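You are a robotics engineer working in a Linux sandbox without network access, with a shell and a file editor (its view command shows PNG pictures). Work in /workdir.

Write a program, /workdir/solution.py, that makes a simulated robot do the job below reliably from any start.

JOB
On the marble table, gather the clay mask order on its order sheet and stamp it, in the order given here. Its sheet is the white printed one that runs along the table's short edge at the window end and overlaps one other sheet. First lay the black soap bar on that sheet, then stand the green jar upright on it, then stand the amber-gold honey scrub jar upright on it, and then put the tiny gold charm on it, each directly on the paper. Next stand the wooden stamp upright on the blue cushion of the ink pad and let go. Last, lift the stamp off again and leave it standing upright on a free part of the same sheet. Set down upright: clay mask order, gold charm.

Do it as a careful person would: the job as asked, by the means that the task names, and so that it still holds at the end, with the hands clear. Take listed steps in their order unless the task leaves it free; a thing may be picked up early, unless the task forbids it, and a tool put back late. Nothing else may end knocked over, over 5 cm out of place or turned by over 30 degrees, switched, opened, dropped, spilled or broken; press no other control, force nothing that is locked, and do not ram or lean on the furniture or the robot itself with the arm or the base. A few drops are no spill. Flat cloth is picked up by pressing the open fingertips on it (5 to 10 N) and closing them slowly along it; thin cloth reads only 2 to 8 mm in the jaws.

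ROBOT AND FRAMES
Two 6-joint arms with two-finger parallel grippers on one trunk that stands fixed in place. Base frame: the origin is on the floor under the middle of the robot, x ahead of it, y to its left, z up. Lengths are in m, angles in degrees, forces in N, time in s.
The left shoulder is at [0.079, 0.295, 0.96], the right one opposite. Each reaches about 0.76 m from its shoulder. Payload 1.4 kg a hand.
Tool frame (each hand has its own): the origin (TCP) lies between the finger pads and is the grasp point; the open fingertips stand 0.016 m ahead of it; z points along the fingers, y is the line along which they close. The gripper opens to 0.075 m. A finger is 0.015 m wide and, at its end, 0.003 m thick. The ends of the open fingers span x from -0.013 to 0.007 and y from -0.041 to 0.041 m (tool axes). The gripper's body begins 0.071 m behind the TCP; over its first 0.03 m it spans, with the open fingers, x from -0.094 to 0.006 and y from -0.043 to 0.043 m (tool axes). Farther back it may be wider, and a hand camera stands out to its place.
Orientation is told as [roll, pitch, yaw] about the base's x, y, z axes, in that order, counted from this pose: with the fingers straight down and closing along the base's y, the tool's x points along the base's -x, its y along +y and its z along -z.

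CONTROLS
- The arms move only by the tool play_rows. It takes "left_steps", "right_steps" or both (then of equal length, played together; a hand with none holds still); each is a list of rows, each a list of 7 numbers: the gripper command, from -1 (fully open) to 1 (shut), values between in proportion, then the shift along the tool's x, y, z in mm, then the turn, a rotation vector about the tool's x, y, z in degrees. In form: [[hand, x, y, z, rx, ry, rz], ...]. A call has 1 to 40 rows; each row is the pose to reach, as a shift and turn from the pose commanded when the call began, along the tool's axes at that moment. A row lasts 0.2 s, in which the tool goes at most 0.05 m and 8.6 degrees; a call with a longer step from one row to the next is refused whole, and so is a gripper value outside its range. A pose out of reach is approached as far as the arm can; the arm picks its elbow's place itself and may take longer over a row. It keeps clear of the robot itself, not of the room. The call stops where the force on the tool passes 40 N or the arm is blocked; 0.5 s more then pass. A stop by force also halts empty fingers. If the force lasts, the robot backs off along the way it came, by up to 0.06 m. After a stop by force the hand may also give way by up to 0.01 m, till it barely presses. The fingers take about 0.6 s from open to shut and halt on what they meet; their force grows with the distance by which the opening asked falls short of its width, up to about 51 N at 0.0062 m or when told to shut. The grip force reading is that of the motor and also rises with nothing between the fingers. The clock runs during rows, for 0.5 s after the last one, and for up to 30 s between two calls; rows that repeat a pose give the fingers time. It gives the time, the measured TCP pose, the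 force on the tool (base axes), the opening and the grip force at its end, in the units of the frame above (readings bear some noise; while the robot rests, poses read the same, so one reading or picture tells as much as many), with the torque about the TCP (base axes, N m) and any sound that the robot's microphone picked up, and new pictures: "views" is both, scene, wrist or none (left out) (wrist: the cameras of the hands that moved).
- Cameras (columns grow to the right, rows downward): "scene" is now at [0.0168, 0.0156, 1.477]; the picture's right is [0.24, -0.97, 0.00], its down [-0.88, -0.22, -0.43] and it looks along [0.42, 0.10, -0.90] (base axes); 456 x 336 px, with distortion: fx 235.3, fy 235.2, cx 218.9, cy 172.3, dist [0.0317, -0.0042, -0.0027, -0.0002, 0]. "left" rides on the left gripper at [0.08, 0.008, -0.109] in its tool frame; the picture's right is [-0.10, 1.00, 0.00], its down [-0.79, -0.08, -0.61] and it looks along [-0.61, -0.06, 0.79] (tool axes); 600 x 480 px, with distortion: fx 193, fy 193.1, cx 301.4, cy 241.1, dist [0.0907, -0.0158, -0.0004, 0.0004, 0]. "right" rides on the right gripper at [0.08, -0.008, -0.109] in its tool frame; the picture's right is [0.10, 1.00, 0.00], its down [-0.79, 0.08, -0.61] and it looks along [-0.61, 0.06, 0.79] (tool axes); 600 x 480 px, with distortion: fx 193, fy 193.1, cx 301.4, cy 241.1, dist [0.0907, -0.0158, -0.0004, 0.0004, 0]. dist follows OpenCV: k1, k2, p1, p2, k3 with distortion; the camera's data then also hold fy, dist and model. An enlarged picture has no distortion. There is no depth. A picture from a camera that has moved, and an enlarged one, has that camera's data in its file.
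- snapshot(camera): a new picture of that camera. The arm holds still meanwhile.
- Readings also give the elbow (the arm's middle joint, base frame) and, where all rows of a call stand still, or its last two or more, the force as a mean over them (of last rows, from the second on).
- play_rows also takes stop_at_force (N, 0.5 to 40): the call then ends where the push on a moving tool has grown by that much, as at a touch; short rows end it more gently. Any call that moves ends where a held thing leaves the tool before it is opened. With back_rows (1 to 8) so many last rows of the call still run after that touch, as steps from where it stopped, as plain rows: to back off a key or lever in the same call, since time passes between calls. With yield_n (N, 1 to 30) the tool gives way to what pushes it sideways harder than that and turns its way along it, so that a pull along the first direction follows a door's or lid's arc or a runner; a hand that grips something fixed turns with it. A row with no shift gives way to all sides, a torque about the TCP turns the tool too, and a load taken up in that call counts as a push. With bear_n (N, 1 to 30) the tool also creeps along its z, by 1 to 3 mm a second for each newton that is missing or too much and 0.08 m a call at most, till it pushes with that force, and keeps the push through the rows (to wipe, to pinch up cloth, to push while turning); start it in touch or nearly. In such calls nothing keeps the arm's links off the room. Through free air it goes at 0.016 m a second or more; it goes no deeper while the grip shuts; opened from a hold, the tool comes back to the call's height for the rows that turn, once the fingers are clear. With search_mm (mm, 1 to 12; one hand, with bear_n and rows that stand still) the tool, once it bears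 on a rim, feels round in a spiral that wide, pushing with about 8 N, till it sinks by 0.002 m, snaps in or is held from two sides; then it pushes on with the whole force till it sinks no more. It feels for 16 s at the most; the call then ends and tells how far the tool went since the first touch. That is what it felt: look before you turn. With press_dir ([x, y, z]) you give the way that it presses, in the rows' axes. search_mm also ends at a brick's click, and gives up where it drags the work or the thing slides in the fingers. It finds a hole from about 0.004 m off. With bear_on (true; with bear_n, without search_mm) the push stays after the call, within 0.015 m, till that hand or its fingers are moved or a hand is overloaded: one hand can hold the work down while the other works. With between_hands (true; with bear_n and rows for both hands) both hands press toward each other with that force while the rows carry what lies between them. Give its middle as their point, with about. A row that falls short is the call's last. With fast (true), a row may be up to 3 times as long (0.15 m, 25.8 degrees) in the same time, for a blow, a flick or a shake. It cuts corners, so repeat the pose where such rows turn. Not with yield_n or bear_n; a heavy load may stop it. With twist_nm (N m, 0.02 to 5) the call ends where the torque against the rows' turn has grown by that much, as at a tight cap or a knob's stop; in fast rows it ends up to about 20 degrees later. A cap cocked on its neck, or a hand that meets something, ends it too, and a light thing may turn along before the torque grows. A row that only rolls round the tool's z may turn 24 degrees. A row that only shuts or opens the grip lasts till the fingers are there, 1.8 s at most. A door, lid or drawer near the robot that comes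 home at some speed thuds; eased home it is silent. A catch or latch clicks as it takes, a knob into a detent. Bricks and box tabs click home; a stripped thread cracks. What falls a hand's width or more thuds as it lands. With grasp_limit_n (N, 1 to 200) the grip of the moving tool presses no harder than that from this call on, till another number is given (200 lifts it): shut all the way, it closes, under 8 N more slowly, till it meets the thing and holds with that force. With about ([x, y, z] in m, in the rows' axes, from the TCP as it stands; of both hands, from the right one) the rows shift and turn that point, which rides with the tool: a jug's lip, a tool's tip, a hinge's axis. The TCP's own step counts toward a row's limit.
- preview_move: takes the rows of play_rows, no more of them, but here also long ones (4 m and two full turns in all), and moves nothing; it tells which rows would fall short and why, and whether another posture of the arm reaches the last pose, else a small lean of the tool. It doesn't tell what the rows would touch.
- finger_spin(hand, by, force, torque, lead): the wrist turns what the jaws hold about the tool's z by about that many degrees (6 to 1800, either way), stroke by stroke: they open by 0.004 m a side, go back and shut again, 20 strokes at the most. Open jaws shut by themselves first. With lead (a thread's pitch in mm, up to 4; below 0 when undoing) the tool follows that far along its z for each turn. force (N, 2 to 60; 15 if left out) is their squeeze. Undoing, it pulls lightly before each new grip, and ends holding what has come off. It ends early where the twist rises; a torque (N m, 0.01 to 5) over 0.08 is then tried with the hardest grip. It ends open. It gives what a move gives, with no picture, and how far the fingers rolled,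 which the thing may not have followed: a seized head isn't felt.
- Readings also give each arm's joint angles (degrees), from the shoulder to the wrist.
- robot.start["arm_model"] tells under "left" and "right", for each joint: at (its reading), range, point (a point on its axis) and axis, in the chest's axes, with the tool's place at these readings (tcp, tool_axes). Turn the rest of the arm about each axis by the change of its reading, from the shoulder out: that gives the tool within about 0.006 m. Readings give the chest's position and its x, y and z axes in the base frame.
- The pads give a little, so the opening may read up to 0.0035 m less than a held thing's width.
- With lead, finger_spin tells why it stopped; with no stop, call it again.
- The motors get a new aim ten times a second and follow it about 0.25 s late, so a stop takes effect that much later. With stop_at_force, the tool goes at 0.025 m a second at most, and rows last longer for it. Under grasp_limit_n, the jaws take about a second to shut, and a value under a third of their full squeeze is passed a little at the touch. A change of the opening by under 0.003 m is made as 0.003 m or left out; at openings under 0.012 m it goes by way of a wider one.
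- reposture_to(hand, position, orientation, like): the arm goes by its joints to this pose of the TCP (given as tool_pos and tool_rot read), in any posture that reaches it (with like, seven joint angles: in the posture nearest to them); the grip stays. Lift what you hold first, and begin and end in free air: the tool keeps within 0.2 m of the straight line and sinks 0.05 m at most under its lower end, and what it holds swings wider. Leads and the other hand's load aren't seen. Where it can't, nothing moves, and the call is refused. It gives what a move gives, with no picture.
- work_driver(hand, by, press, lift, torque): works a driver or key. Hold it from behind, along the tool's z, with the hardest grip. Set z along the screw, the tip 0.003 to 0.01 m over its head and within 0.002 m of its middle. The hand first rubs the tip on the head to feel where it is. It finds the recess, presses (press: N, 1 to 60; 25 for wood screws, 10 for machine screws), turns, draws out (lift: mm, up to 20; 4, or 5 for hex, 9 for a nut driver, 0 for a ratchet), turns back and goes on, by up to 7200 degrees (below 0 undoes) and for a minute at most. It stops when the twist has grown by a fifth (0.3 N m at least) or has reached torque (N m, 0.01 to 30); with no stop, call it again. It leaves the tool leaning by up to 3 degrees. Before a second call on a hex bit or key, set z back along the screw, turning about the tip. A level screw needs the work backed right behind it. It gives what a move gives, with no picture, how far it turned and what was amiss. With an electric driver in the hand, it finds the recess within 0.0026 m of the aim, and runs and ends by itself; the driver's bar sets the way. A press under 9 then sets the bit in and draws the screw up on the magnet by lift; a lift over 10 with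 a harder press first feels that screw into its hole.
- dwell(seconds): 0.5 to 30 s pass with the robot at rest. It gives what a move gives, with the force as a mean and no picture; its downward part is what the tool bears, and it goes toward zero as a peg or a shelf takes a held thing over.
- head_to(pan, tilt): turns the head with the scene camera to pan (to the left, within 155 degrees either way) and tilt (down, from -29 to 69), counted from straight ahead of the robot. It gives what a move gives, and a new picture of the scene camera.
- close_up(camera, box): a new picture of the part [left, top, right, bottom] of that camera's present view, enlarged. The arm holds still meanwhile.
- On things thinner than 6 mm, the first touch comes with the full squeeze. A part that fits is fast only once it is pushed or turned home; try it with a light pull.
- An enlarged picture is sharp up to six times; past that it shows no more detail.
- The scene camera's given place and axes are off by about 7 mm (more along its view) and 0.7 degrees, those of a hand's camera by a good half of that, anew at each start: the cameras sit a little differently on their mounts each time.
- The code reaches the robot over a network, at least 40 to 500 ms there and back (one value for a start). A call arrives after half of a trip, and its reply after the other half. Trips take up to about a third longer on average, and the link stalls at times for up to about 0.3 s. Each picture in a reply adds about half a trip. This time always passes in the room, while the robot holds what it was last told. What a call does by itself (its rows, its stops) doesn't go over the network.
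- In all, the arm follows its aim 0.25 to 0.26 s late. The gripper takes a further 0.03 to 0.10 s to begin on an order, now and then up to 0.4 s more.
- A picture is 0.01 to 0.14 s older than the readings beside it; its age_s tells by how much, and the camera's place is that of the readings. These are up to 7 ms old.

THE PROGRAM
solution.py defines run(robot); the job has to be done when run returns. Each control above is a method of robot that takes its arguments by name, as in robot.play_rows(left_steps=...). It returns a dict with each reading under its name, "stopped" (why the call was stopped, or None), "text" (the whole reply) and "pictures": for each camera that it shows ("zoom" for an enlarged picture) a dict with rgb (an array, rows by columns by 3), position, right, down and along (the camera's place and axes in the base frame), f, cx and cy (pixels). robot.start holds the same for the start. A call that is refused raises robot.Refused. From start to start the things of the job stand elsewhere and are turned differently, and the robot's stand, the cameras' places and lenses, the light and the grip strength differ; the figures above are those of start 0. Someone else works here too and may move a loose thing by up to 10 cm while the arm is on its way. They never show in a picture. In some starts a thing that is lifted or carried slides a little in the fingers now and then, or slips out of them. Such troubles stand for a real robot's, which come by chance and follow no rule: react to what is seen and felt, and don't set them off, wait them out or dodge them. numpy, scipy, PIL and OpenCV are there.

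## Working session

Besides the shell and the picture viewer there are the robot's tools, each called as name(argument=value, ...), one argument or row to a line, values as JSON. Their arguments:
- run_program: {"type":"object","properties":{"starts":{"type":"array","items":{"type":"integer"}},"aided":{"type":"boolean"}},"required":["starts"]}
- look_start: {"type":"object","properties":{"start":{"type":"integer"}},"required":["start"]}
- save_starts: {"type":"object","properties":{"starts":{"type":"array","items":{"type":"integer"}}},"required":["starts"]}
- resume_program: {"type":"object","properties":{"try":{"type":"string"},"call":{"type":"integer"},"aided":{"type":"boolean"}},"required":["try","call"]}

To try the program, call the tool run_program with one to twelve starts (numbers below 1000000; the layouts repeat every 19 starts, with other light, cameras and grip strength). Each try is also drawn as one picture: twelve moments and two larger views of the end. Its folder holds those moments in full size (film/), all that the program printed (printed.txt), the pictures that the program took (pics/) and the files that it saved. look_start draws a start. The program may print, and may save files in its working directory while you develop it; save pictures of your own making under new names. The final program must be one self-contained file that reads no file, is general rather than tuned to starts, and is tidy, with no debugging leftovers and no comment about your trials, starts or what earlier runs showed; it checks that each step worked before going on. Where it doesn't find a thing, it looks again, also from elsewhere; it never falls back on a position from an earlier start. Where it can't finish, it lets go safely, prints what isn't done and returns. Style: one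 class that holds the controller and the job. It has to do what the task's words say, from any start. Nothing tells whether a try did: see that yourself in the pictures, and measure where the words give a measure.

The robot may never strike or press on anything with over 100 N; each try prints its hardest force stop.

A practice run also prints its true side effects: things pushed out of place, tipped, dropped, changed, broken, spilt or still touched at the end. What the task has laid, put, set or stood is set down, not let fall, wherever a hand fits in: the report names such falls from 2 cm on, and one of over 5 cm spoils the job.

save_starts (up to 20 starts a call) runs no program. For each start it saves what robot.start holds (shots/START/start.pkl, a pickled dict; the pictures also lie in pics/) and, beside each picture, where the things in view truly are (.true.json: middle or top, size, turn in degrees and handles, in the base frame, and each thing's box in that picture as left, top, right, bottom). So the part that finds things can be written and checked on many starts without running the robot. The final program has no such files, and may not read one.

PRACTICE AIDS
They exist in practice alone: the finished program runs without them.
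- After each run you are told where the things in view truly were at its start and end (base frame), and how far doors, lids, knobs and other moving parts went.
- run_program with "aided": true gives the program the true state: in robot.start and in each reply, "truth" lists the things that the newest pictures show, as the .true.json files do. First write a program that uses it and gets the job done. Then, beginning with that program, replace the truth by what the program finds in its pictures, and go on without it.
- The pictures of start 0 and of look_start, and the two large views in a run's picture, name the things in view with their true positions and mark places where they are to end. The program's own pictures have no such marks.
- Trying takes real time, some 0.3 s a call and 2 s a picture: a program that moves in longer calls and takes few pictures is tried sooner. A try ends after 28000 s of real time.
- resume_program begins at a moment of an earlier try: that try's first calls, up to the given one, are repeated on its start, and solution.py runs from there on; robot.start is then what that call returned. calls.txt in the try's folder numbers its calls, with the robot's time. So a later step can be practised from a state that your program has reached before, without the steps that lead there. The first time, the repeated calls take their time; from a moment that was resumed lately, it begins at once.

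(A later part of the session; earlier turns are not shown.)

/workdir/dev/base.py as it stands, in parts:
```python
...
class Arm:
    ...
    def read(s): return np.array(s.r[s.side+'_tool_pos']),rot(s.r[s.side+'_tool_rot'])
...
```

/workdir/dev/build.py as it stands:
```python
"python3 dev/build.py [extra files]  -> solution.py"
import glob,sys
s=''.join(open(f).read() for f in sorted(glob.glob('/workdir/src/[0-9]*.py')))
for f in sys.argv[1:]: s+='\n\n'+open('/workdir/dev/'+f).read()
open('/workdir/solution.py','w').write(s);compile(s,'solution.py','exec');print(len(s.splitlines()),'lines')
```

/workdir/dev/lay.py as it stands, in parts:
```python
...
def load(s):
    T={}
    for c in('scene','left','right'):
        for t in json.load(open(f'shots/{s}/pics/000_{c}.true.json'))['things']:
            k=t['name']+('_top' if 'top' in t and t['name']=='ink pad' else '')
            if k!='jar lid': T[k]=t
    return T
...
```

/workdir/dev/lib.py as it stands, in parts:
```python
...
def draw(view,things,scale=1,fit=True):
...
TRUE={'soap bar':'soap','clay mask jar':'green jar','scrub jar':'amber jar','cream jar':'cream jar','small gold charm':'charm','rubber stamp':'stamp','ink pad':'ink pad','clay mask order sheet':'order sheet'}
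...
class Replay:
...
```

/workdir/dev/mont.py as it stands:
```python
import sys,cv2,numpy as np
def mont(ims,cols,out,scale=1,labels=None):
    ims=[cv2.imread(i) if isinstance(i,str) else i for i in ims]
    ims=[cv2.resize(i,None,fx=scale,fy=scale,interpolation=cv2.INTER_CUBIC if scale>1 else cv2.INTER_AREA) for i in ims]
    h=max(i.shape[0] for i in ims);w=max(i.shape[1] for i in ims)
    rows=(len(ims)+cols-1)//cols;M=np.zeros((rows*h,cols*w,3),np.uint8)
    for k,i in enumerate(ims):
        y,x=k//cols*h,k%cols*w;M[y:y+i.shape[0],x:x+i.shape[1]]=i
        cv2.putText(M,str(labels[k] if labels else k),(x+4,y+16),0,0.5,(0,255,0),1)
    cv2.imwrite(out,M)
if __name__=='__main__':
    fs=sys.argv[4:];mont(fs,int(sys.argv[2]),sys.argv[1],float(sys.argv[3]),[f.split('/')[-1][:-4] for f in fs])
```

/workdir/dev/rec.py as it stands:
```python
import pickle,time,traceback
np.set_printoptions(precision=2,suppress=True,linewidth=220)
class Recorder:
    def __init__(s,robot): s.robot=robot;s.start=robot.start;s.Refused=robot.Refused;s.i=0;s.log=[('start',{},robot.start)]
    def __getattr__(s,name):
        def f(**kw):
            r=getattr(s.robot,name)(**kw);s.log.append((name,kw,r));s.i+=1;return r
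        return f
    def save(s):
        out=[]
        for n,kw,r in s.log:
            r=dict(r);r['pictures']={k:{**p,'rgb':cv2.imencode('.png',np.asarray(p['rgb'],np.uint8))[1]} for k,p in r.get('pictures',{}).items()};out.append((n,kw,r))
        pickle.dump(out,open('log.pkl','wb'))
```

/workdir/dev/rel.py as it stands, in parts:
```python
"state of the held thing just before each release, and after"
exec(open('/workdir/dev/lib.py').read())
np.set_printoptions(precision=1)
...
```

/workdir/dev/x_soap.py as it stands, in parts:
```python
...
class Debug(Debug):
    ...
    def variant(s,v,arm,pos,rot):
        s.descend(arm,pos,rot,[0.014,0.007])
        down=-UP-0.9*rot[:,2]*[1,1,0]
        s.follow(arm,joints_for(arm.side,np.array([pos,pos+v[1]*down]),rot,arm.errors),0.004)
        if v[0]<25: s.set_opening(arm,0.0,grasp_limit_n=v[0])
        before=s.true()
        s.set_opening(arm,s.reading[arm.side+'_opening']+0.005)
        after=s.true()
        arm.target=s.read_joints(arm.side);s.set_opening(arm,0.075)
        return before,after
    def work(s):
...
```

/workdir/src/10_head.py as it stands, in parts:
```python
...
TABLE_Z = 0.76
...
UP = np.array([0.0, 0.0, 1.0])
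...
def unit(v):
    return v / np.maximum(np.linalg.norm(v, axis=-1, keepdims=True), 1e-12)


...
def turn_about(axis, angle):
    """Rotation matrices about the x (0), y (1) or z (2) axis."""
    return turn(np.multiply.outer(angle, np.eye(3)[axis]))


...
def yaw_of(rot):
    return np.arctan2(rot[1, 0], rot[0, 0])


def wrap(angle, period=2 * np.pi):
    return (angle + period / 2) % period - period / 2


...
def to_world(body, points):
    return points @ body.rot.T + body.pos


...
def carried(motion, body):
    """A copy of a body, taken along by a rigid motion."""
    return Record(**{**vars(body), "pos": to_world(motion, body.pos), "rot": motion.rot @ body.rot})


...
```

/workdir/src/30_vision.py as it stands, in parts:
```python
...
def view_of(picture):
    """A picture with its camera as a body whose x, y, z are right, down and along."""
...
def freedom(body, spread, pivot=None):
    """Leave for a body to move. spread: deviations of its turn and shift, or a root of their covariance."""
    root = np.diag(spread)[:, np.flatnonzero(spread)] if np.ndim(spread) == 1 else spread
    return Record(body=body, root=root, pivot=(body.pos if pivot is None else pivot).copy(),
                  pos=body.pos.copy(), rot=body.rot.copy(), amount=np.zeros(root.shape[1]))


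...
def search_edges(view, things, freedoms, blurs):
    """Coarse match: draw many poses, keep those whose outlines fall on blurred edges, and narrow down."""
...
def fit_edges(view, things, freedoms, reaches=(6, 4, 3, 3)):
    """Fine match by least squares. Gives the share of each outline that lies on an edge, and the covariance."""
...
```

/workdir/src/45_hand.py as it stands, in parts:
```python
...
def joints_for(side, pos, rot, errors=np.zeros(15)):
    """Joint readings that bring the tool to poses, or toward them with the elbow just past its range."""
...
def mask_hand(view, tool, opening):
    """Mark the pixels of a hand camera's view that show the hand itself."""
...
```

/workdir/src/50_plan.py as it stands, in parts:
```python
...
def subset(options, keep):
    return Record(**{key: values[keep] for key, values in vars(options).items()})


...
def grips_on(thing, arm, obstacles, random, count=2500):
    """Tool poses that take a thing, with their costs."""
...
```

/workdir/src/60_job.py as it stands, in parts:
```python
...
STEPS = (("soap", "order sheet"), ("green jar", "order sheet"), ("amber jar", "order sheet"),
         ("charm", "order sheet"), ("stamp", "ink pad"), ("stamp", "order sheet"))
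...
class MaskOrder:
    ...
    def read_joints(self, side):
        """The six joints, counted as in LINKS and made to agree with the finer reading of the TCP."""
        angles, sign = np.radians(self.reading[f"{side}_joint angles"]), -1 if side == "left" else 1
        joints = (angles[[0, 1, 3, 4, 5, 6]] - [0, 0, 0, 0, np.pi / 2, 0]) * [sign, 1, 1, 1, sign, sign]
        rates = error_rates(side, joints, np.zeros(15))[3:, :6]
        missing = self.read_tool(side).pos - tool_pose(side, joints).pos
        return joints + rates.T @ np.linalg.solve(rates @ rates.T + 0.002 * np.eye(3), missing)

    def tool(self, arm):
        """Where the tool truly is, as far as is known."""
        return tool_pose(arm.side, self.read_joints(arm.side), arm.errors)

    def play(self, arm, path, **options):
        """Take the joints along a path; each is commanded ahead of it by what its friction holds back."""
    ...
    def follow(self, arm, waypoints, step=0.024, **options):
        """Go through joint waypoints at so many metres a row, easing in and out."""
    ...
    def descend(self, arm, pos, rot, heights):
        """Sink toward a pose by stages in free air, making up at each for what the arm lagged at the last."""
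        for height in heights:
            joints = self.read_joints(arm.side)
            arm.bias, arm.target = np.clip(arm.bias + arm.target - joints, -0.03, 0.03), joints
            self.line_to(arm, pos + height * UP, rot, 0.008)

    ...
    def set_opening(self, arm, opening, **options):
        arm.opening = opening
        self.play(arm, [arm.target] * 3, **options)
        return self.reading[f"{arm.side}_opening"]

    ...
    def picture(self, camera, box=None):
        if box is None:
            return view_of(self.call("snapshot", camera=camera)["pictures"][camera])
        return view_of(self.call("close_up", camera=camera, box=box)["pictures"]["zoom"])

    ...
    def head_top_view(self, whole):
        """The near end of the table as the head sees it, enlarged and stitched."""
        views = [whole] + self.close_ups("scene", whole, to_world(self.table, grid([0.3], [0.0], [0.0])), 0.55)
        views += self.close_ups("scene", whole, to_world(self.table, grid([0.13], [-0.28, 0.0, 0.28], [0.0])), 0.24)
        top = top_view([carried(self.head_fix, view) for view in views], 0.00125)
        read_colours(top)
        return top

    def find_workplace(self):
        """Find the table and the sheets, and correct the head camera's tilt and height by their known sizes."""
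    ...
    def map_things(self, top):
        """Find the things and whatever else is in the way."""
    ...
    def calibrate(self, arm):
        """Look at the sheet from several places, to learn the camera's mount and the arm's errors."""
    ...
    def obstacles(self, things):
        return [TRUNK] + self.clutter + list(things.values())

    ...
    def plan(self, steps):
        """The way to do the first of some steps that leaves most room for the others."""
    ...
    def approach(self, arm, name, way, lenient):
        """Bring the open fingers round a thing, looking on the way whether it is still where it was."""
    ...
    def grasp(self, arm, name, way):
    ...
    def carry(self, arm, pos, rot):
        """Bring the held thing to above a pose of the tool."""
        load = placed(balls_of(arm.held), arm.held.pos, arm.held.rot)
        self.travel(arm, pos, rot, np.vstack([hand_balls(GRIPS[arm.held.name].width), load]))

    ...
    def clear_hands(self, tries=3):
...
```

run_program(
  starts=[37,29,22,28],
  aided=true,
)

```text
start 37: the program ran to its end; ended at 198 s after 89 calls; force stops 0; side effects: soap bar tipped; order is still touched; picture: runs/024_start37/film.png
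truly, at the start (base frame, m): soap bar middle [0.528, -0.204, 0.772], turned -104.0 degrees; clay mask order sheet middle [0.663, 0.016, 0.76], its own corners [[0.771, 0.163, 0.76], [0.561, 0.167, 0.76], [0.555, -0.13, 0.76], [0.765, -0.134, 0.76]], 100% lying open; clay mask jar middle [0.51, 0.01, 0.784], turned 180.0 degrees; scrub jar middle [0.51, 0.1, 0.786], turned 180.0 degrees; small gold charm middle [0.546, -0.103, 0.769], turned -133.0 degrees; rubber stamp middle [0.661, 0.315, 0.798], turned 21.0 degrees; ink pad top [0.5, 0.292, 0.774], turned -89.0 degrees; jar lid middle [0.51, 0.1, 0.809], turned 180.0 degrees; ink pad middle [0.536, 0.293, 0.768], turned -89.0 degrees; jar lid middle [0.51, 0.01, 0.805], turned 180.0 degrees
truly, at the end (base frame, m): soap bar middle [0.616, -0.04, 0.788], turned -90.0 degrees; clay mask order sheet middle [0.691, 0.024, 0.76], its own corners [[0.82, 0.152, 0.76], [0.613, 0.188, 0.76], [0.563, -0.105, 0.76], [0.77, -0.141, 0.76]], 100% lying open; clay mask jar middle [0.51, 0.01, 0.784], turned 180.0 degrees; scrub jar middle [0.51, 0.1, 0.786], turned 180.0 degrees; small gold charm middle [0.546, -0.106, 0.769], turned -141.0 degrees; rubber stamp middle [0.661, 0.315, 0.798], turned 21.0 degrees; ink pad top [0.5, 0.292, 0.774], turned -89.0 degrees; jar lid middle [0.51, 0.01, 0.805], turned 180.0 degrees; jar lid middle [0.51, 0.1, 0.809], turned 180.0 degrees; bath salts order sheet middle [0.819, -0.042, 0.76], its own corners [[0.668, -0.144, 0.76], [0.965, -0.15, 0.76], [0.969, 0.06, 0.76], [0.672, 0.066, 0.76]], 100% lying open; packed mailer middle [0.716, -0.344, 0.782], turned 180.0 degrees; ink pad middle [0.536, 0.293, 0.768], turned -89.0 degrees; placemat middle [0.971, 0.143, 0.762],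 its own corners [[1.07, 0.359, 0.762], [0.864, 0.245, 0.762], [0.76, 0.034, 0.763], [1.056, 0.05, 0.762]], 100% lying open; cream jar middle [0.81, 0.315, 0.785], turned -165.0 degrees; jar lid middle [0.81, 0.315, 0.807], turned -165.0 degrees; packed mailer middle [0.998, -0.272, 0.803], turned 180.0 degrees
the soap is not where it was
(25, 0.012) 
(6, 0.012) 2/2>1+8s25
(1, 0.012) 1/2>0s11
(1, 0.02) 2/3>22+5T90s15

start 29: the program ran to its end; ended at 292 s after 147 calls; force stops 0; side effects: soap bar tipped; picture: runs/024_start29/film.png
truly, at the start (base frame, m): soap bar middle [0.676, -0.276, 0.772], turned -176.0 degrees; clay mask order sheet middle [0.563, 0.021, 0.76], its own corners [[0.536, 0.201, 0.76], [0.385, 0.055, 0.76], [0.591, -0.159, 0.76], [0.742, -0.013, 0.76]], 100% lying open; clay mask jar middle [0.46, -0.092, 0.784], turned -135.0 degrees; scrub jar middle [0.396, -0.028, 0.786], turned -135.0 degrees; rubber stamp middle [0.46, 0.199, 0.798], turned -129.0 degrees; ink pad top [0.268, 0.114, 0.774], turned -98.0 degrees; ink pad middle [0.304, 0.109, 0.768], turned -98.0 degrees; jar lid middle [0.396, -0.028, 0.809], turned -135.0 degrees; jar lid middle [0.46, -0.092, 0.805], turned -135.0 degrees; jar lid middle [0.456, 0.336, 0.807], turned -120.0 degrees; cream jar middle [0.456, 0.336, 0.785], turned -120.0 degrees
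truly, at the end (base frame, m): soap bar middle [0.58, -0.077, 0.788], turned 150.0 degrees; clay mask order sheet middle [0.554, 0.027, 0.76], its own corners [[0.538, 0.208, 0.76], [0.378, 0.072, 0.76], [0.569, -0.154, 0.76], [0.73, -0.019, 0.76]], 100% lying open; clay mask jar middle [0.46, -0.092, 0.784], turned -135.0 degrees; scrub jar middle [0.396, -0.028, 0.786], turned -135.0 degrees; small gold charm middle [0.571, -0.224, 0.769], turned -38.0 degrees; rubber stamp middle [0.46, 0.199, 0.798], turned -129.0 degrees; ink pad top [0.268, 0.114, 0.774], turned -98.0 degrees; jar lid middle [0.46, -0.092, 0.805], turned -135.0 degrees; jar lid middle [0.396, -0.028, 0.809], turned -135.0 degrees; bath salts order sheet middle [0.715, 0.09, 0.76], its own corners [[0.681, -0.089, 0.76], [0.894, 0.117, 0.76], [0.749, 0.268, 0.76], [0.535, 0.062, 0.76]], 100% lying open; packed mailer middle [0.855, -0.196, 0.782], turned -135.0 degrees; jar lid middle [0.456, 0.336, 0.807], turned -120.0 degrees; ink pad middle [0.304, 0.109, 0.768], turned -98.0 degrees; cream jar middle [0.456, 0.336, 0.785], turned -120.0 degrees; placemat middle [0.692, 0.329, 0.762], its own corners [[0.608, 0.551, 0.762], [0.544, 0.325, 0.762], [0.62, 0.102, 0.763], [0.817, 0.323, 0.762]], 100% lying open
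(25, 0.012) 0/0>3+8s9 1/1>9+6T90s4
(6, 0.012) 0/0>2+6s4
(1, 0.012) 0/0>0s6
(1, 0.02) 0/0>1+2s6 0/0>1+4s8

start 22: the program ran to its end; ended at 432 s after 215 calls; force stops 0; side effects: soap bar tipped; order was pushed out of place; soap bar was let fall 3 cm into its place; picture: runs/024_start22/film.png
truly, at the start (base frame, m): soap bar middle [0.72, -0.178, 0.772], turned 8.0 degrees; clay mask order sheet middle [0.634, 0.092, 0.76], its own corners [[0.607, 0.271, 0.76], [0.455, 0.126, 0.76], [0.662, -0.088, 0.76], [0.813, 0.058, 0.76]], 100% lying open; clay mask jar middle [0.53, -0.021, 0.784], turned -135.0 degrees; scrub jar middle [0.467, 0.042, 0.786], turned -135.0 degrees; rubber stamp middle [0.449, 0.303, 0.798], turned 62.0 degrees; ink pad top [0.371, 0.23, 0.774], turned -145.0 degrees; ink pad middle [0.392, 0.201, 0.768], turned -145.0 degrees; jar lid middle [0.467, 0.042, 0.809], turned -135.0 degrees; jar lid middle [0.53, -0.021, 0.805], turned -135.0 degrees; jar lid middle [0.527, 0.407, 0.807], turned -120.0 degrees; cream jar middle [0.527, 0.407, 0.785], turned -120.0 degrees
truly, at the end (base frame, m): soap bar middle [0.671, 0.124, 0.788], turned 3.0 degrees; clay mask order sheet middle [0.695, 0.129, 0.76], its own corners [[0.607, 0.288, 0.76], [0.515, 0.099, 0.76], [0.782, -0.031, 0.76], [0.874, 0.158, 0.76]], 100% lying open; scrub jar middle [0.464, 0.041, 0.786], turned -136.0 degrees; rubber stamp middle [0.449, 0.303, 0.798], turned 62.0 degrees; ink pad top [0.371, 0.23, 0.774], turned -145.0 degrees; jar lid middle [0.464, 0.041, 0.809], turned -136.0 degrees; ink pad middle [0.392, 0.201, 0.768], turned -145.0 degrees; bath salts order sheet middle [0.792, 0.162, 0.76], its own corners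 [[0.765, -0.018, 0.76], [0.97, 0.196, 0.76], [0.819, 0.341, 0.76], [0.613, 0.127, 0.761]], 100% lying open; cream jar middle [0.527, 0.407, 0.785], turned -120.0 degrees; jar lid middle [0.527, 0.407, 0.807], turned -120.0 degrees; placemat middle [0.762, 0.399, 0.762], its own corners [[0.679, 0.622, 0.762], [0.615, 0.395, 0.762], [0.691, 0.173, 0.763], [0.888, 0.394, 0.762]], 100% lying open
the soap is not where it was
the right arm stopped: row 1 steps farther than a row can; nothing moved
(25, 0.012) 2/2>0 5/7>1+5s22 1/3>120T90s2
(6, 0.012) 0/0>1 3/5>2+4s16
(1, 0.012) 2/3>0+4s21
(1, 0.02) 0/0>0 0/0>1s5

start 28: the program ran to its end; ended at 277 s after 168 calls; force stops 0; side effects: soap bar tipped; picture: runs/024_start28/film.png
truly, at the start (base frame, m): soap bar middle [0.656, -0.205, 0.772], turned 170.0 degrees; clay mask order sheet middle [0.563, 0.092, 0.76], its own corners [[0.536, 0.271, 0.76], [0.385, 0.126, 0.76], [0.591, -0.088, 0.76], [0.742, 0.058, 0.76]], 100% lying open; clay mask jar middle [0.46, -0.021, 0.784], turned -135.0 degrees; scrub jar middle [0.396, 0.042, 0.786], turned -135.0 degrees; small gold charm middle [0.555, -0.09, 0.769], turned 61.0 degrees; rubber stamp middle [0.367, 0.306, 0.798], turned 80.0 degrees; ink pad top [0.319, 0.156, 0.774], turned 57.0 degrees; jar lid middle [0.396, 0.042, 0.809], turned -135.0 degrees; ink pad middle [0.289, 0.176, 0.768], turned 57.0 degrees; jar lid middle [0.46, -0.021, 0.805], turned -135.0 degrees; jar lid middle [0.456, 0.407, 0.807], turned -120.0 degrees; cream jar middle [0.456, 0.407, 0.785], turned -120.0 degrees
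truly, at the end (base frame, m): soap bar middle [0.599, -0.007, 0.788], turned -132.0 degrees; clay mask order sheet middle [0.561, 0.092, 0.76], its own corners [[0.535, 0.272, 0.76], [0.383, 0.127, 0.76], [0.587, -0.088, 0.76], [0.74, 0.056, 0.76]], 100% lying open; clay mask jar middle [0.46, -0.021, 0.784], turned -135.0 degrees; scrub jar middle [0.396, 0.042, 0.786], turned -135.0 degrees; small gold charm middle [0.555, -0.09, 0.769], turned 61.0 degrees; rubber stamp middle [0.367, 0.306, 0.798], turned 80.0 degrees; ink pad top [0.319, 0.156, 0.774], turned 57.0 degrees; jar lid middle [0.46, -0.021, 0.805], turned -135.0 degrees; bath salts order sheet middle [0.715, 0.16, 0.76], its own corners [[0.681, -0.018, 0.76], [0.894, 0.188, 0.76], [0.749, 0.339, 0.76], [0.535, 0.133, 0.76]], 100% lying open; jar lid middle [0.396, 0.042, 0.809], turned -135.0 degrees; packed mailer middle [0.855, -0.125, 0.782], turned -135.0 degrees; jar lid middle [0.456, 0.407, 0.807], turned -120.0 degrees; ink pad middle [0.289, 0.176, 0.768], turned 57.0 degrees; cream jar middle [0.456, 0.407, 0.785], turned -120.0 degrees; placemat middle [0.692, 0.399, 0.762], its own corners [[0.608, 0.622, 0.762], [0.544, 0.395, 0.762], [0.62, 0.173, 0.763], [0.817, 0.394, 0.762]], 100% lying open; packed mailer middle [1.004, 0.125, 0.803], turned -135.0 degrees
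(25, 0.012) 2/2>1 1/1>6+3 2/2>4T90
(6, 0.012) 0/0>0 2/1>0
(1, 0.012) 1/1>0 1/1>0
(1, 0.02) 0/0>0s3 0/0>6
```

```bash
cd /workdir; cat > solution.py <<'EOF'
import numpy as np,cv2
from scipy.spatial.transform import Rotation
def run(robot):
    R=Rotation.from_euler('xyz',robot.start['right_tool_rot'],degrees=True).as_matrix()@np.diag([-1,1,-1.])
    ims=[]
    def show(tag,r):
        print(tag,r['right_tool_pos'],r.get('right_mean force'),[(t['centre'],t['yaw'],t['tilt']) for t in r['truth'] if t['name']=='soap bar'],[(t['top_z'],t['own_corners'][0],t['own_corners'][3]) for t in r['truth'] if t['name']=='clay mask order sheet'])
    for k in range(10):
        d=np.array([0,0,-4. if k in(3,6) else 0])@R
        show(k,robot.play_rows(right_steps=[[1,*d,0,0,0]]*2))
        if k in (0,5,9):
            ims.append(robot.close_up(camera='right',box=[200,130,400,290])['pictures']['zoom']['rgb'])
            ims.append(robot.close_up(camera='scene',box=[200,110,290,176])['pictures']['zoom']['rgb'])
    h=min(i.shape[0] for i in ims);w=min(i.shape[1] for i in ims)
    ims=[cv2.resize(np.asarray(i,np.uint8),(533,426))[...,::-1] for i in ims]
    cv2.imwrite('m.png',np.vstack([np.hstack(ims[0::2]),np.hstack(ims[1::2])]))
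EOF
```

```text
(no output)
```

resume_program(
  try="018_start33",
  call=40,
  aided=true,
)

```text
start 33: the program ran to its end; ended at 103 s after 16 calls; force stops 0; side effects: soap bar is still touched; picture: runs/025_start33/film.png
truly, at the start (base frame, m): soap bar middle [0.69, -0.313, 0.772], turned 134.0 degrees; clay mask order sheet middle [0.599, -0.014, 0.76], its own corners [[0.571, 0.165, 0.76], [0.42, 0.02, 0.76], [0.626, -0.194, 0.76], [0.777, -0.048, 0.76]], 100% lying open; clay mask jar middle [0.495, -0.127, 0.784], turned -135.0 degrees; scrub jar middle [0.431, -0.064, 0.786], turned -135.0 degrees; rubber stamp middle [0.416, 0.25, 0.798], turned 125.0 degrees; ink pad top [0.244, 0.153, 0.774], turned -105.0 degrees; ink pad middle [0.279, 0.144, 0.768], turned -105.0 degrees; jar lid middle [0.431, -0.064, 0.809], turned -135.0 degrees; jar lid middle [0.491, 0.301, 0.807], turned -120.0 degrees; cream jar middle [0.491, 0.301, 0.785], turned -120.0 degrees; jar lid middle [0.495, -0.127, 0.805], turned -135.0 degrees
truly, at the end (base frame, m): soap bar middle [0.572, -0.043, 0.774], turned 145.0 degrees; clay mask order sheet middle [0.602, -0.015, 0.76], its own corners [[0.57, 0.164, 0.76], [0.422, 0.014, 0.76], [0.634, -0.194, 0.76], [0.781, -0.044, 0.76]], 100% lying open; clay mask jar middle [0.495, -0.127, 0.784], turned -135.0 degrees; scrub jar middle [0.431, -0.064, 0.786], turned -135.0 degrees; small gold charm middle [0.701, -0.18, 0.769], turned 96.0 degrees; rubber stamp middle [0.416, 0.25, 0.798], turned 125.0 degrees; ink pad top [0.244, 0.153, 0.774], turned -105.0 degrees; jar lid middle [0.495, -0.127, 0.805], turned -135.0 degrees; jar lid middle [0.431, -0.064, 0.809], turned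 -135.0 degrees; bath salts order sheet middle [0.75, 0.054, 0.76], its own corners [[0.716, -0.124, 0.76], [0.93, 0.082, 0.76], [0.784, 0.233, 0.76], [0.57, 0.027, 0.76]], 100% lying open; cream jar middle [0.491, 0.301, 0.785], turned -120.0 degrees; jar lid middle [0.491, 0.301, 0.807], turned -120.0 degrees; ink pad middle [0.279, 0.144, 0.768], turned -105.0 degrees; placemat middle [0.727, 0.293, 0.762], its own corners [[0.643, 0.516, 0.762], [0.579, 0.289, 0.762], [0.655, 0.067, 0.763], [0.852, 0.288, 0.762]], 100% lying open; packed mailer middle [0.89, -0.231, 0.782], turned -135.0 degrees
0 [0.5679, -0.0446, 0.7863] [1.91, 1.97, 2.17] [([0.57, -0.045, 0.774], 145.0, 3)] [(0.76, [0.57, 0.165, 0.76], [0.78, -0.045, 0.76])]
1 [0.5679, -0.0446, 0.7863] [1.55, 1.73, 2.27] [([0.57, -0.045, 0.774], 145.0, 3)] [(0.76, [0.57, 0.165, 0.76], [0.78, -0.045, 0.76])]
2 [0.5678, -0.0446, 0.7862] [1.9, 1.47, 2.24] [([0.57, -0.045, 0.774], 145.0, 3)] [(0.76, [0.57, 0.165, 0.76], [0.78, -0.045, 0.76])]
3 [0.568, -0.0435, 0.7858] None [([0.57, -0.044, 0.774], 145.0, 3)] [(0.76, [0.57, 0.165, 0.76], [0.78, -0.045, 0.76])]
4 [0.568, -0.0435, 0.7858] [-1.87, -1.55, 2.93] [([0.57, -0.044, 0.774], 145.0, 3)] [(0.76, [0.57, 0.165, 0.76], [0.78, -0.045, 0.76])]
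5 [0.568, -0.0435, 0.7858] [-2.19, -1.54, 3.0] [([0.57, -0.043, 0.774], 145.0, 3)] [(0.76, [0.57, 0.165, 0.76], [0.78, -0.045, 0.76])]
6 [0.5697, -0.043, 0.7856] None [([0.572, -0.043, 0.774], 145.0, 3)] [(0.76, [0.57, 0.164, 0.76], [0.781, -0.044, 0.76])]
7 [0.5698, -0.043, 0.7856] [-0.95, -0.79, 3.72] [([0.572, -0.043, 0.774], 145.0, 3)] [(0.76, [0.57, 0.164, 0.76], [0.781, -0.044, 0.76])]
8 [0.5698, -0.043, 0.7856] [-1.16, -0.89, 3.75] [([0.572, -0.043, 0.774], 145.0, 3)] [(0.76, [0.57, 0.164, 0.76], [0.781, -0.044, 0.76])]
9 [0.5698, -0.043, 0.7855] [-1.22, -0.78, 3.91] [([0.572, -0.042, 0.774], 145.0, 3)] [(0.76, [0.57, 0.164, 0.76], [0.781, -0.044, 0.76])]
```

View /workdir/runs/025_start33/m.png

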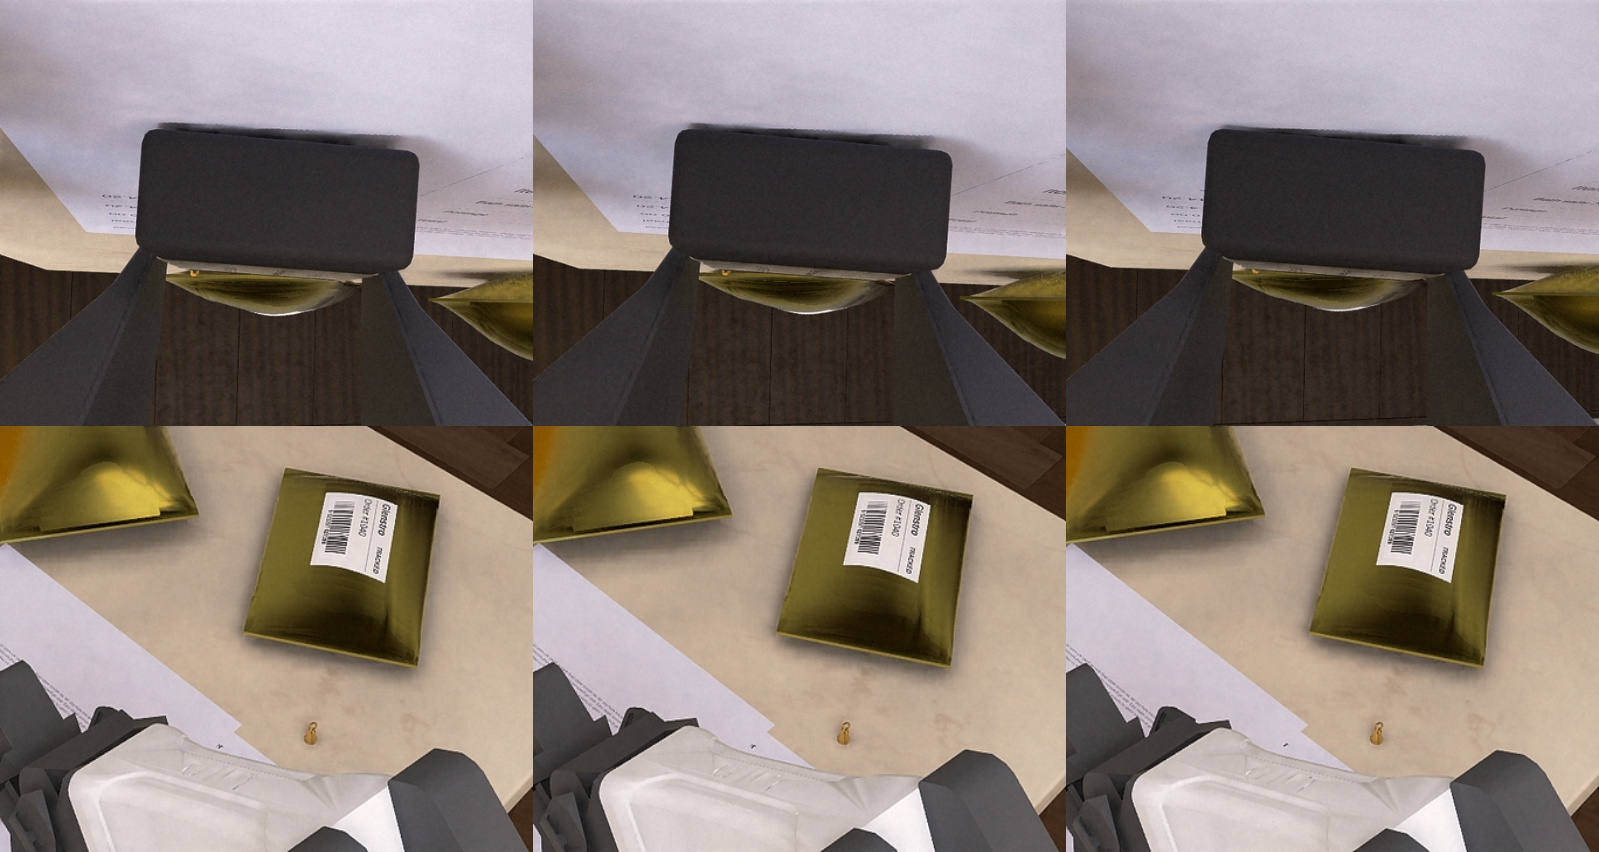

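```bash
cd /workdir && cat > dev/t16.py <<'EOF'
"replay runs; collect the hand pictures taken while holding"
exec(open('/workdir/dev/lib.py').read())
import copy
out=[]
class Stop(Exception): pass
class D(MaskOrder):
    def look(s,arm,view=None):
        fit=super().look(arm,view)
        if arm.held:
            r=s.robot.log[s.robot.i-1][2];T=[t for t in r['truth'] if TRUE.get(t['name'])==arm.held.name and 'tilt' in t]
            r2=s.robot.log[s.robot.i][2]
            out.append(dict(run=run,i=s.robot.i,pic=r2['pictures'][arm.side],view=fit.view,tool=s.tool(arm),held=Record(**vars(arm.held)),truth=T and T[0],opening=s.reading[arm.side+'_opening'],mount=arm.mount,share=fit.share))
        return fit
for run in sys.argv[2:]:
    J=D(Replay(run))
    try: J.work()
    except (EOFError,AssertionError) as e: print(run,repr(e))
pickle.dump(out,open(sys.argv[1],'wb'));print(len(out))
EOF
export OMP_NUM_THREADS=1; (python3 dev/t16.py dev/held1.pkl 018_start{28,30,31,32} & python3 dev/t16.py dev/held2.pkl 018_start{34,35,36,33}; wait)
```

```text
Setback: the charm is not where it was.
Setback: there is no way to bring the soap to the order sheet.
Setback: there is no way to bring the soap to the order sheet.
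Setback: there is no way to bring the soap to the order sheet.
Setback: there is no way to bring the soap to the order sheet.
19
Setback: the fingers shut to 47 mm on the amber jar.
Setback: the fingers shut to 46 mm on the amber jar.
Setback: the fingers shut to 47 mm on the amber jar.
Setback: the fingers shut to 47 mm on the amber jar.
Setback: the fingers shut to 47 mm on the amber jar.
20
```

```bash
cd /workdir && cat > dev/t17.py <<'EOF'
exec(open('/workdir/dev/lib.py').read())
np.set_printoptions(precision=1)
H=pickle.load(open('dev/held1.pkl','rb'))+pickle.load(open('dev/held2.pkl','rb'));ims=[];L=[]
for h in H:
    if not any(a in h['held'].name for a in sys.argv[1:]): continue
    view=view_of(h['pic']);tool=h['tool'];view.pos,view.rot=to_world(tool,h['mount'].pos),tool.rot@h['mount'].rot
    mask_hand(view,tool,h['opening'])
    th=carried(tool,h['held']);t0=Record(**vars(th))
    root=np.kron(np.eye(2),tool.rot)@np.diag([0.03,0.08,0.03,0.005,0.001,0.005])
    free=freedom(th,root,tool.pos)
    search_edges(view,[th],[free],(10,7,5,3.5,2.5));fit=fit_edges(view,[th],[free])
    sd=np.sqrt(np.diag(root@fit.covariance@root.T))
    low=lambda t:min(to_world(t,p.corners)[:,2].min() for p in t.solids)-TABLE_Z
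    print(h['run'][-2:],th.name[:5],round(fit.share,2),fit.points[th.name],'turn',np.degrees((root@free.amount)[:3]@tool.rot),'shift',(th.pos-t0.pos)*1000,'tilt',np.degrees(np.arccos([t0.rot[2,2],th.rot[2,2]])),h['truth'] and h['truth']['tilt'],'low',np.array([low(t0),low(th)])*1000,h['truth'] and round((h['truth']['foot_top_z'][0]-.76)*1000),'sd',np.degrees(sd[:2]),(sd[5]*1000).round(1))
    ims.append(draw(view,[th],2)[240:660,340:860]);L.append(h['run'][-2:])
mont(ims[:8],4,'v/a.png',0.75,L)
EOF
python3 dev/t17.py soap
```

```text
28 soap 0.79 84 turn [-0.2  0.4 -0.3] shift [-0.  -0.4 -0.2] tilt [1.2 1.5] 1 low [16.  15.5] 16 sd [0.9 0.9] 0.6
30 soap 0.96 79 turn [-0.5  8.9 -2.4] shift [ 0.2 -2.5 -5. ] tilt [0.7 9.5] 1 low [24.1 13.1] 24 sd [0.7 0.9] 0.6
31 soap 0.79 73 turn [ 0.3  3.3 -1. ] shift [-0.2 -1.1 -2.2] tilt [0.7 4.1] 1 low [17.4 12.6] 17 sd [0.8 0.9] 0.9
32 soap 0.94 88 turn [-0.8 10.5 -1.7] shift [ 1.5 -0.5 -4.5] tilt [ 1.4 11.9] 2 low [25.8 14.5] 27 sd [0.7 0.8] 0.5
34 soap 0.96 76 turn [-0.6  4.5 -0.9] shift [ 2.2  1.  -1.7] tilt [1.5 6. ] 2 low [17.2 12.6] 17 sd [0.7 0.6] 0.4
35 soap 0.96 80 turn [0.7 9.3 1.1] shift [-1.7 -0.4 -4.9] tilt [0.3 9.5] 1 low [46.4 35.4] 47 sd [0.8 0.7] 0.5
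36 soap 0.95 75 turn [0.8 4.9 0.1] shift [-1.3 -0.7 -2.3] tilt [1.7 6.6] 2 low [21.2 15.6] 22 sd [0.7 0.7] 0.4
33 soap 0.85 60 turn [0.2 2.1 1.3] shift [-2.4  2.9  3.3] tilt [2.8 2.8] 2 low [50.5 53. ] 52 sd [2.3 3.2] 2.2
```

View /workdir/v/a.png

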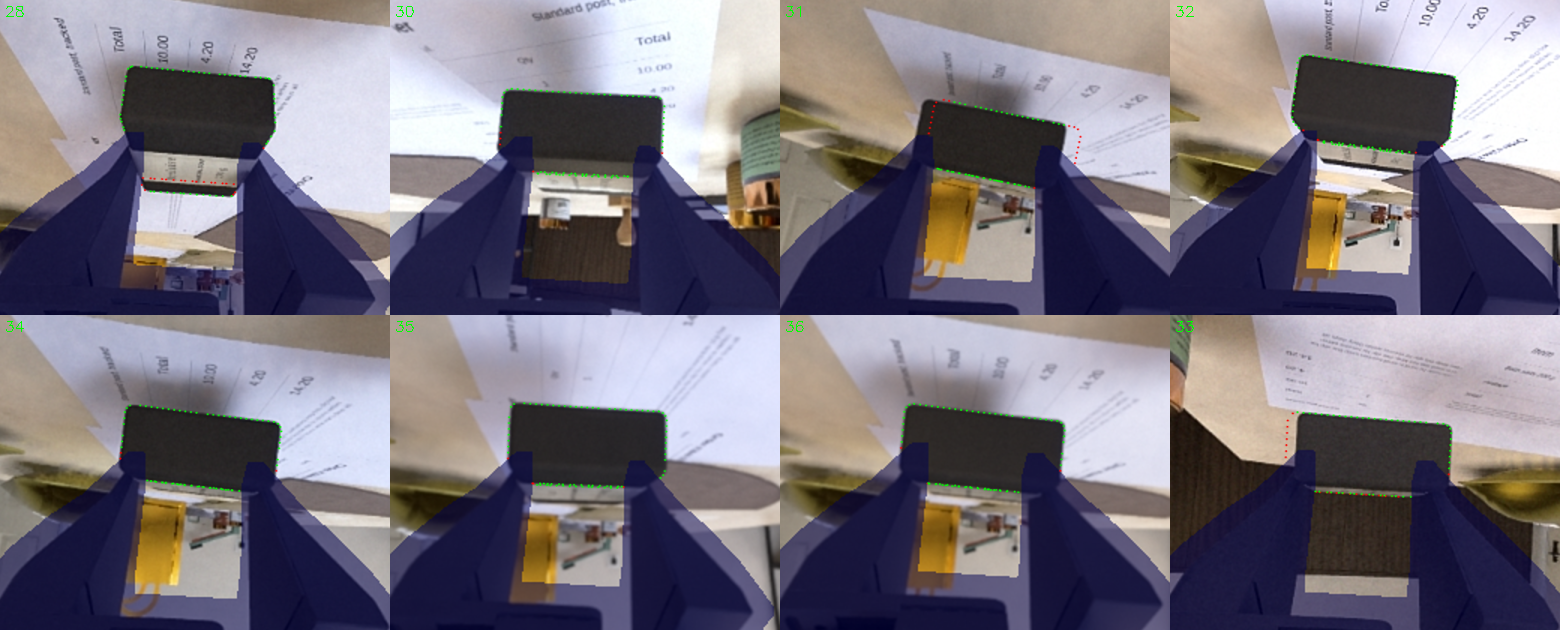

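```bash
cd /workdir; cat > dev/x_soap.py <<'EOF'
VARIANTS=[(0.02,0.008),(0.014,0.014),(0.02,None)]
CYCLES=18
class Debug(Debug):
    def true(s,n='soap bar'):
        t=[t for t in s.reading['truth'] if t['name']==n][0];return np.array(t['centre']),t.get('yaw'),t.get('tilt'),np.array(t.get('own_corners',0))
    def st(s):
        b=s.true();return f"{b[0][2]*1000-772:.0f}/{min(b[2],180-b[2])}"
    def variant(s,v,arm,pos,rot):
        s.descend(arm,pos,rot,[0.016,0.008]);a=s.st()
        s.set_opening(arm,0.0,grasp_limit_n=1);a+=' '+s.st();p0=s.true()[0]
        down=-UP-0.45*rot[:,2]*[1,1,0]
        s.follow(arm,joints_for(arm.side,np.array([pos,pos+v[0]*down]),rot,arm.errors),0.004)
        a+=' '+s.st()+f" f{(s.true()[0]-p0)@unit(rot[:,2]*[1,1,0])*1000:.0f} F{s.reading[arm.side+'_force'][2]:.0f}"
        if v[1] is None: arm.target=s.read_joints(arm.side);s.set_opening(arm,0.0)
        elif v[1]<v[0]: s.play(arm,[joints_for(arm.side,pos+v[1]*down,rot,arm.errors)+0*arm.target]*3) if False else s.ease(arm,v[1]/v[0])
        before=s.true();a+=' '+s.st()
        s.set_opening(arm,s.reading[arm.side+'_opening']+0.005)
        after=s.true()
        arm.target=s.read_joints(arm.side);s.set_opening(arm,0.075)
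        return a,before,after
    def ease(s,arm,share):
        q=s.read_joints(arm.side);arm.target=q+share*(arm.target-q);s.set_opening(arm,0.0)
    def work(s):
        s.clear_hands();s.map_things(s.find_workplace())
        s.calibrate(s.arms[1]);s.arms=s.arms[1:];arm=s.arms[0];rng=np.random.default_rng(int(s.things['soap'].pos[0]*1e6));out={v:[] for v in VARIANTS}
        for n in range(CYCLES):
          v=VARIANTS[(n+int(s.table.pos[0]*1e5))%len(VARIANTS)]
          try:
            if n==0: first=s.plan(STEPS[:1])
            so=s.things.pop('soap');g=grips_on(so,arm,s.obstacles(s.things),s.random,800);s.things['soap']=so;g=subset(g,np.argsort(g.cost)[rng.integers(min(30,len(g.cost)))])
            d=wrap(first.yaw+rng.normal(0,0.15)-g.yaw,np.pi)
            way=first if n==0 else Record(grip_pos=g.pos,grip_rot=g.rot,yaw=g.yaw+d,rot=turn_about(2,d)@g.rot)
            s.approach(arm,'soap',way,True)
            s.grasp(arm,'soap',way);rot=way.rot
            pos=first.place+np.append(rng.uniform(-0.012,0.012,2),0)-rot@arm.held.pos
            s.carry(arm,pos,rot);s.look(arm)
            sheet=s.true('clay mask order sheet')[3];held=arm.held;arm.held=None
            a,before,after=s.variant(v,arm,pos,rot)
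            th=carried(s.tool(arm),held);th.pos[2]=TABLE_Z;th.rot=turn_about(2,yaw_of(th.rot));s.things['soap']=th
            d=np.linalg.norm((after[0]-before[0])[:2])*1000;last=s.true();d2=np.linalg.norm((after[0]-last[0])[:2])*1000;ds=np.abs(s.true('clay mask order sheet')[3]-sheet).max()*1000
            out[v].append(a+f">{d:.0f}"+(f"+{d2:.0f}" if d2>2 else '')+(f"T{last[2]}" if abs(last[2]-before[2])>10 else '')+(f"s{ds:.0f}" if ds>2 else ''))
            if 20<last[2]<160: break
            if d+d2>5 or ds>3: s.clear_hands();s.map_things(s.head_top_view(s.picture('scene')))
          except RuntimeError as e: print(e);s.clear_hands();s.map_things(s.head_top_view(s.picture('scene')))
          except Exception as e: print(repr(e));break
        for v in out: print(v,' | '.join(out[v]))
        s.done=list(STEPS)
def run(robot):
    J=Debug(Recorder(robot));J.run()
EOF
python3 dev/build.py rec.py dbg.py x_soap.py
```

```text
1469 lines
```

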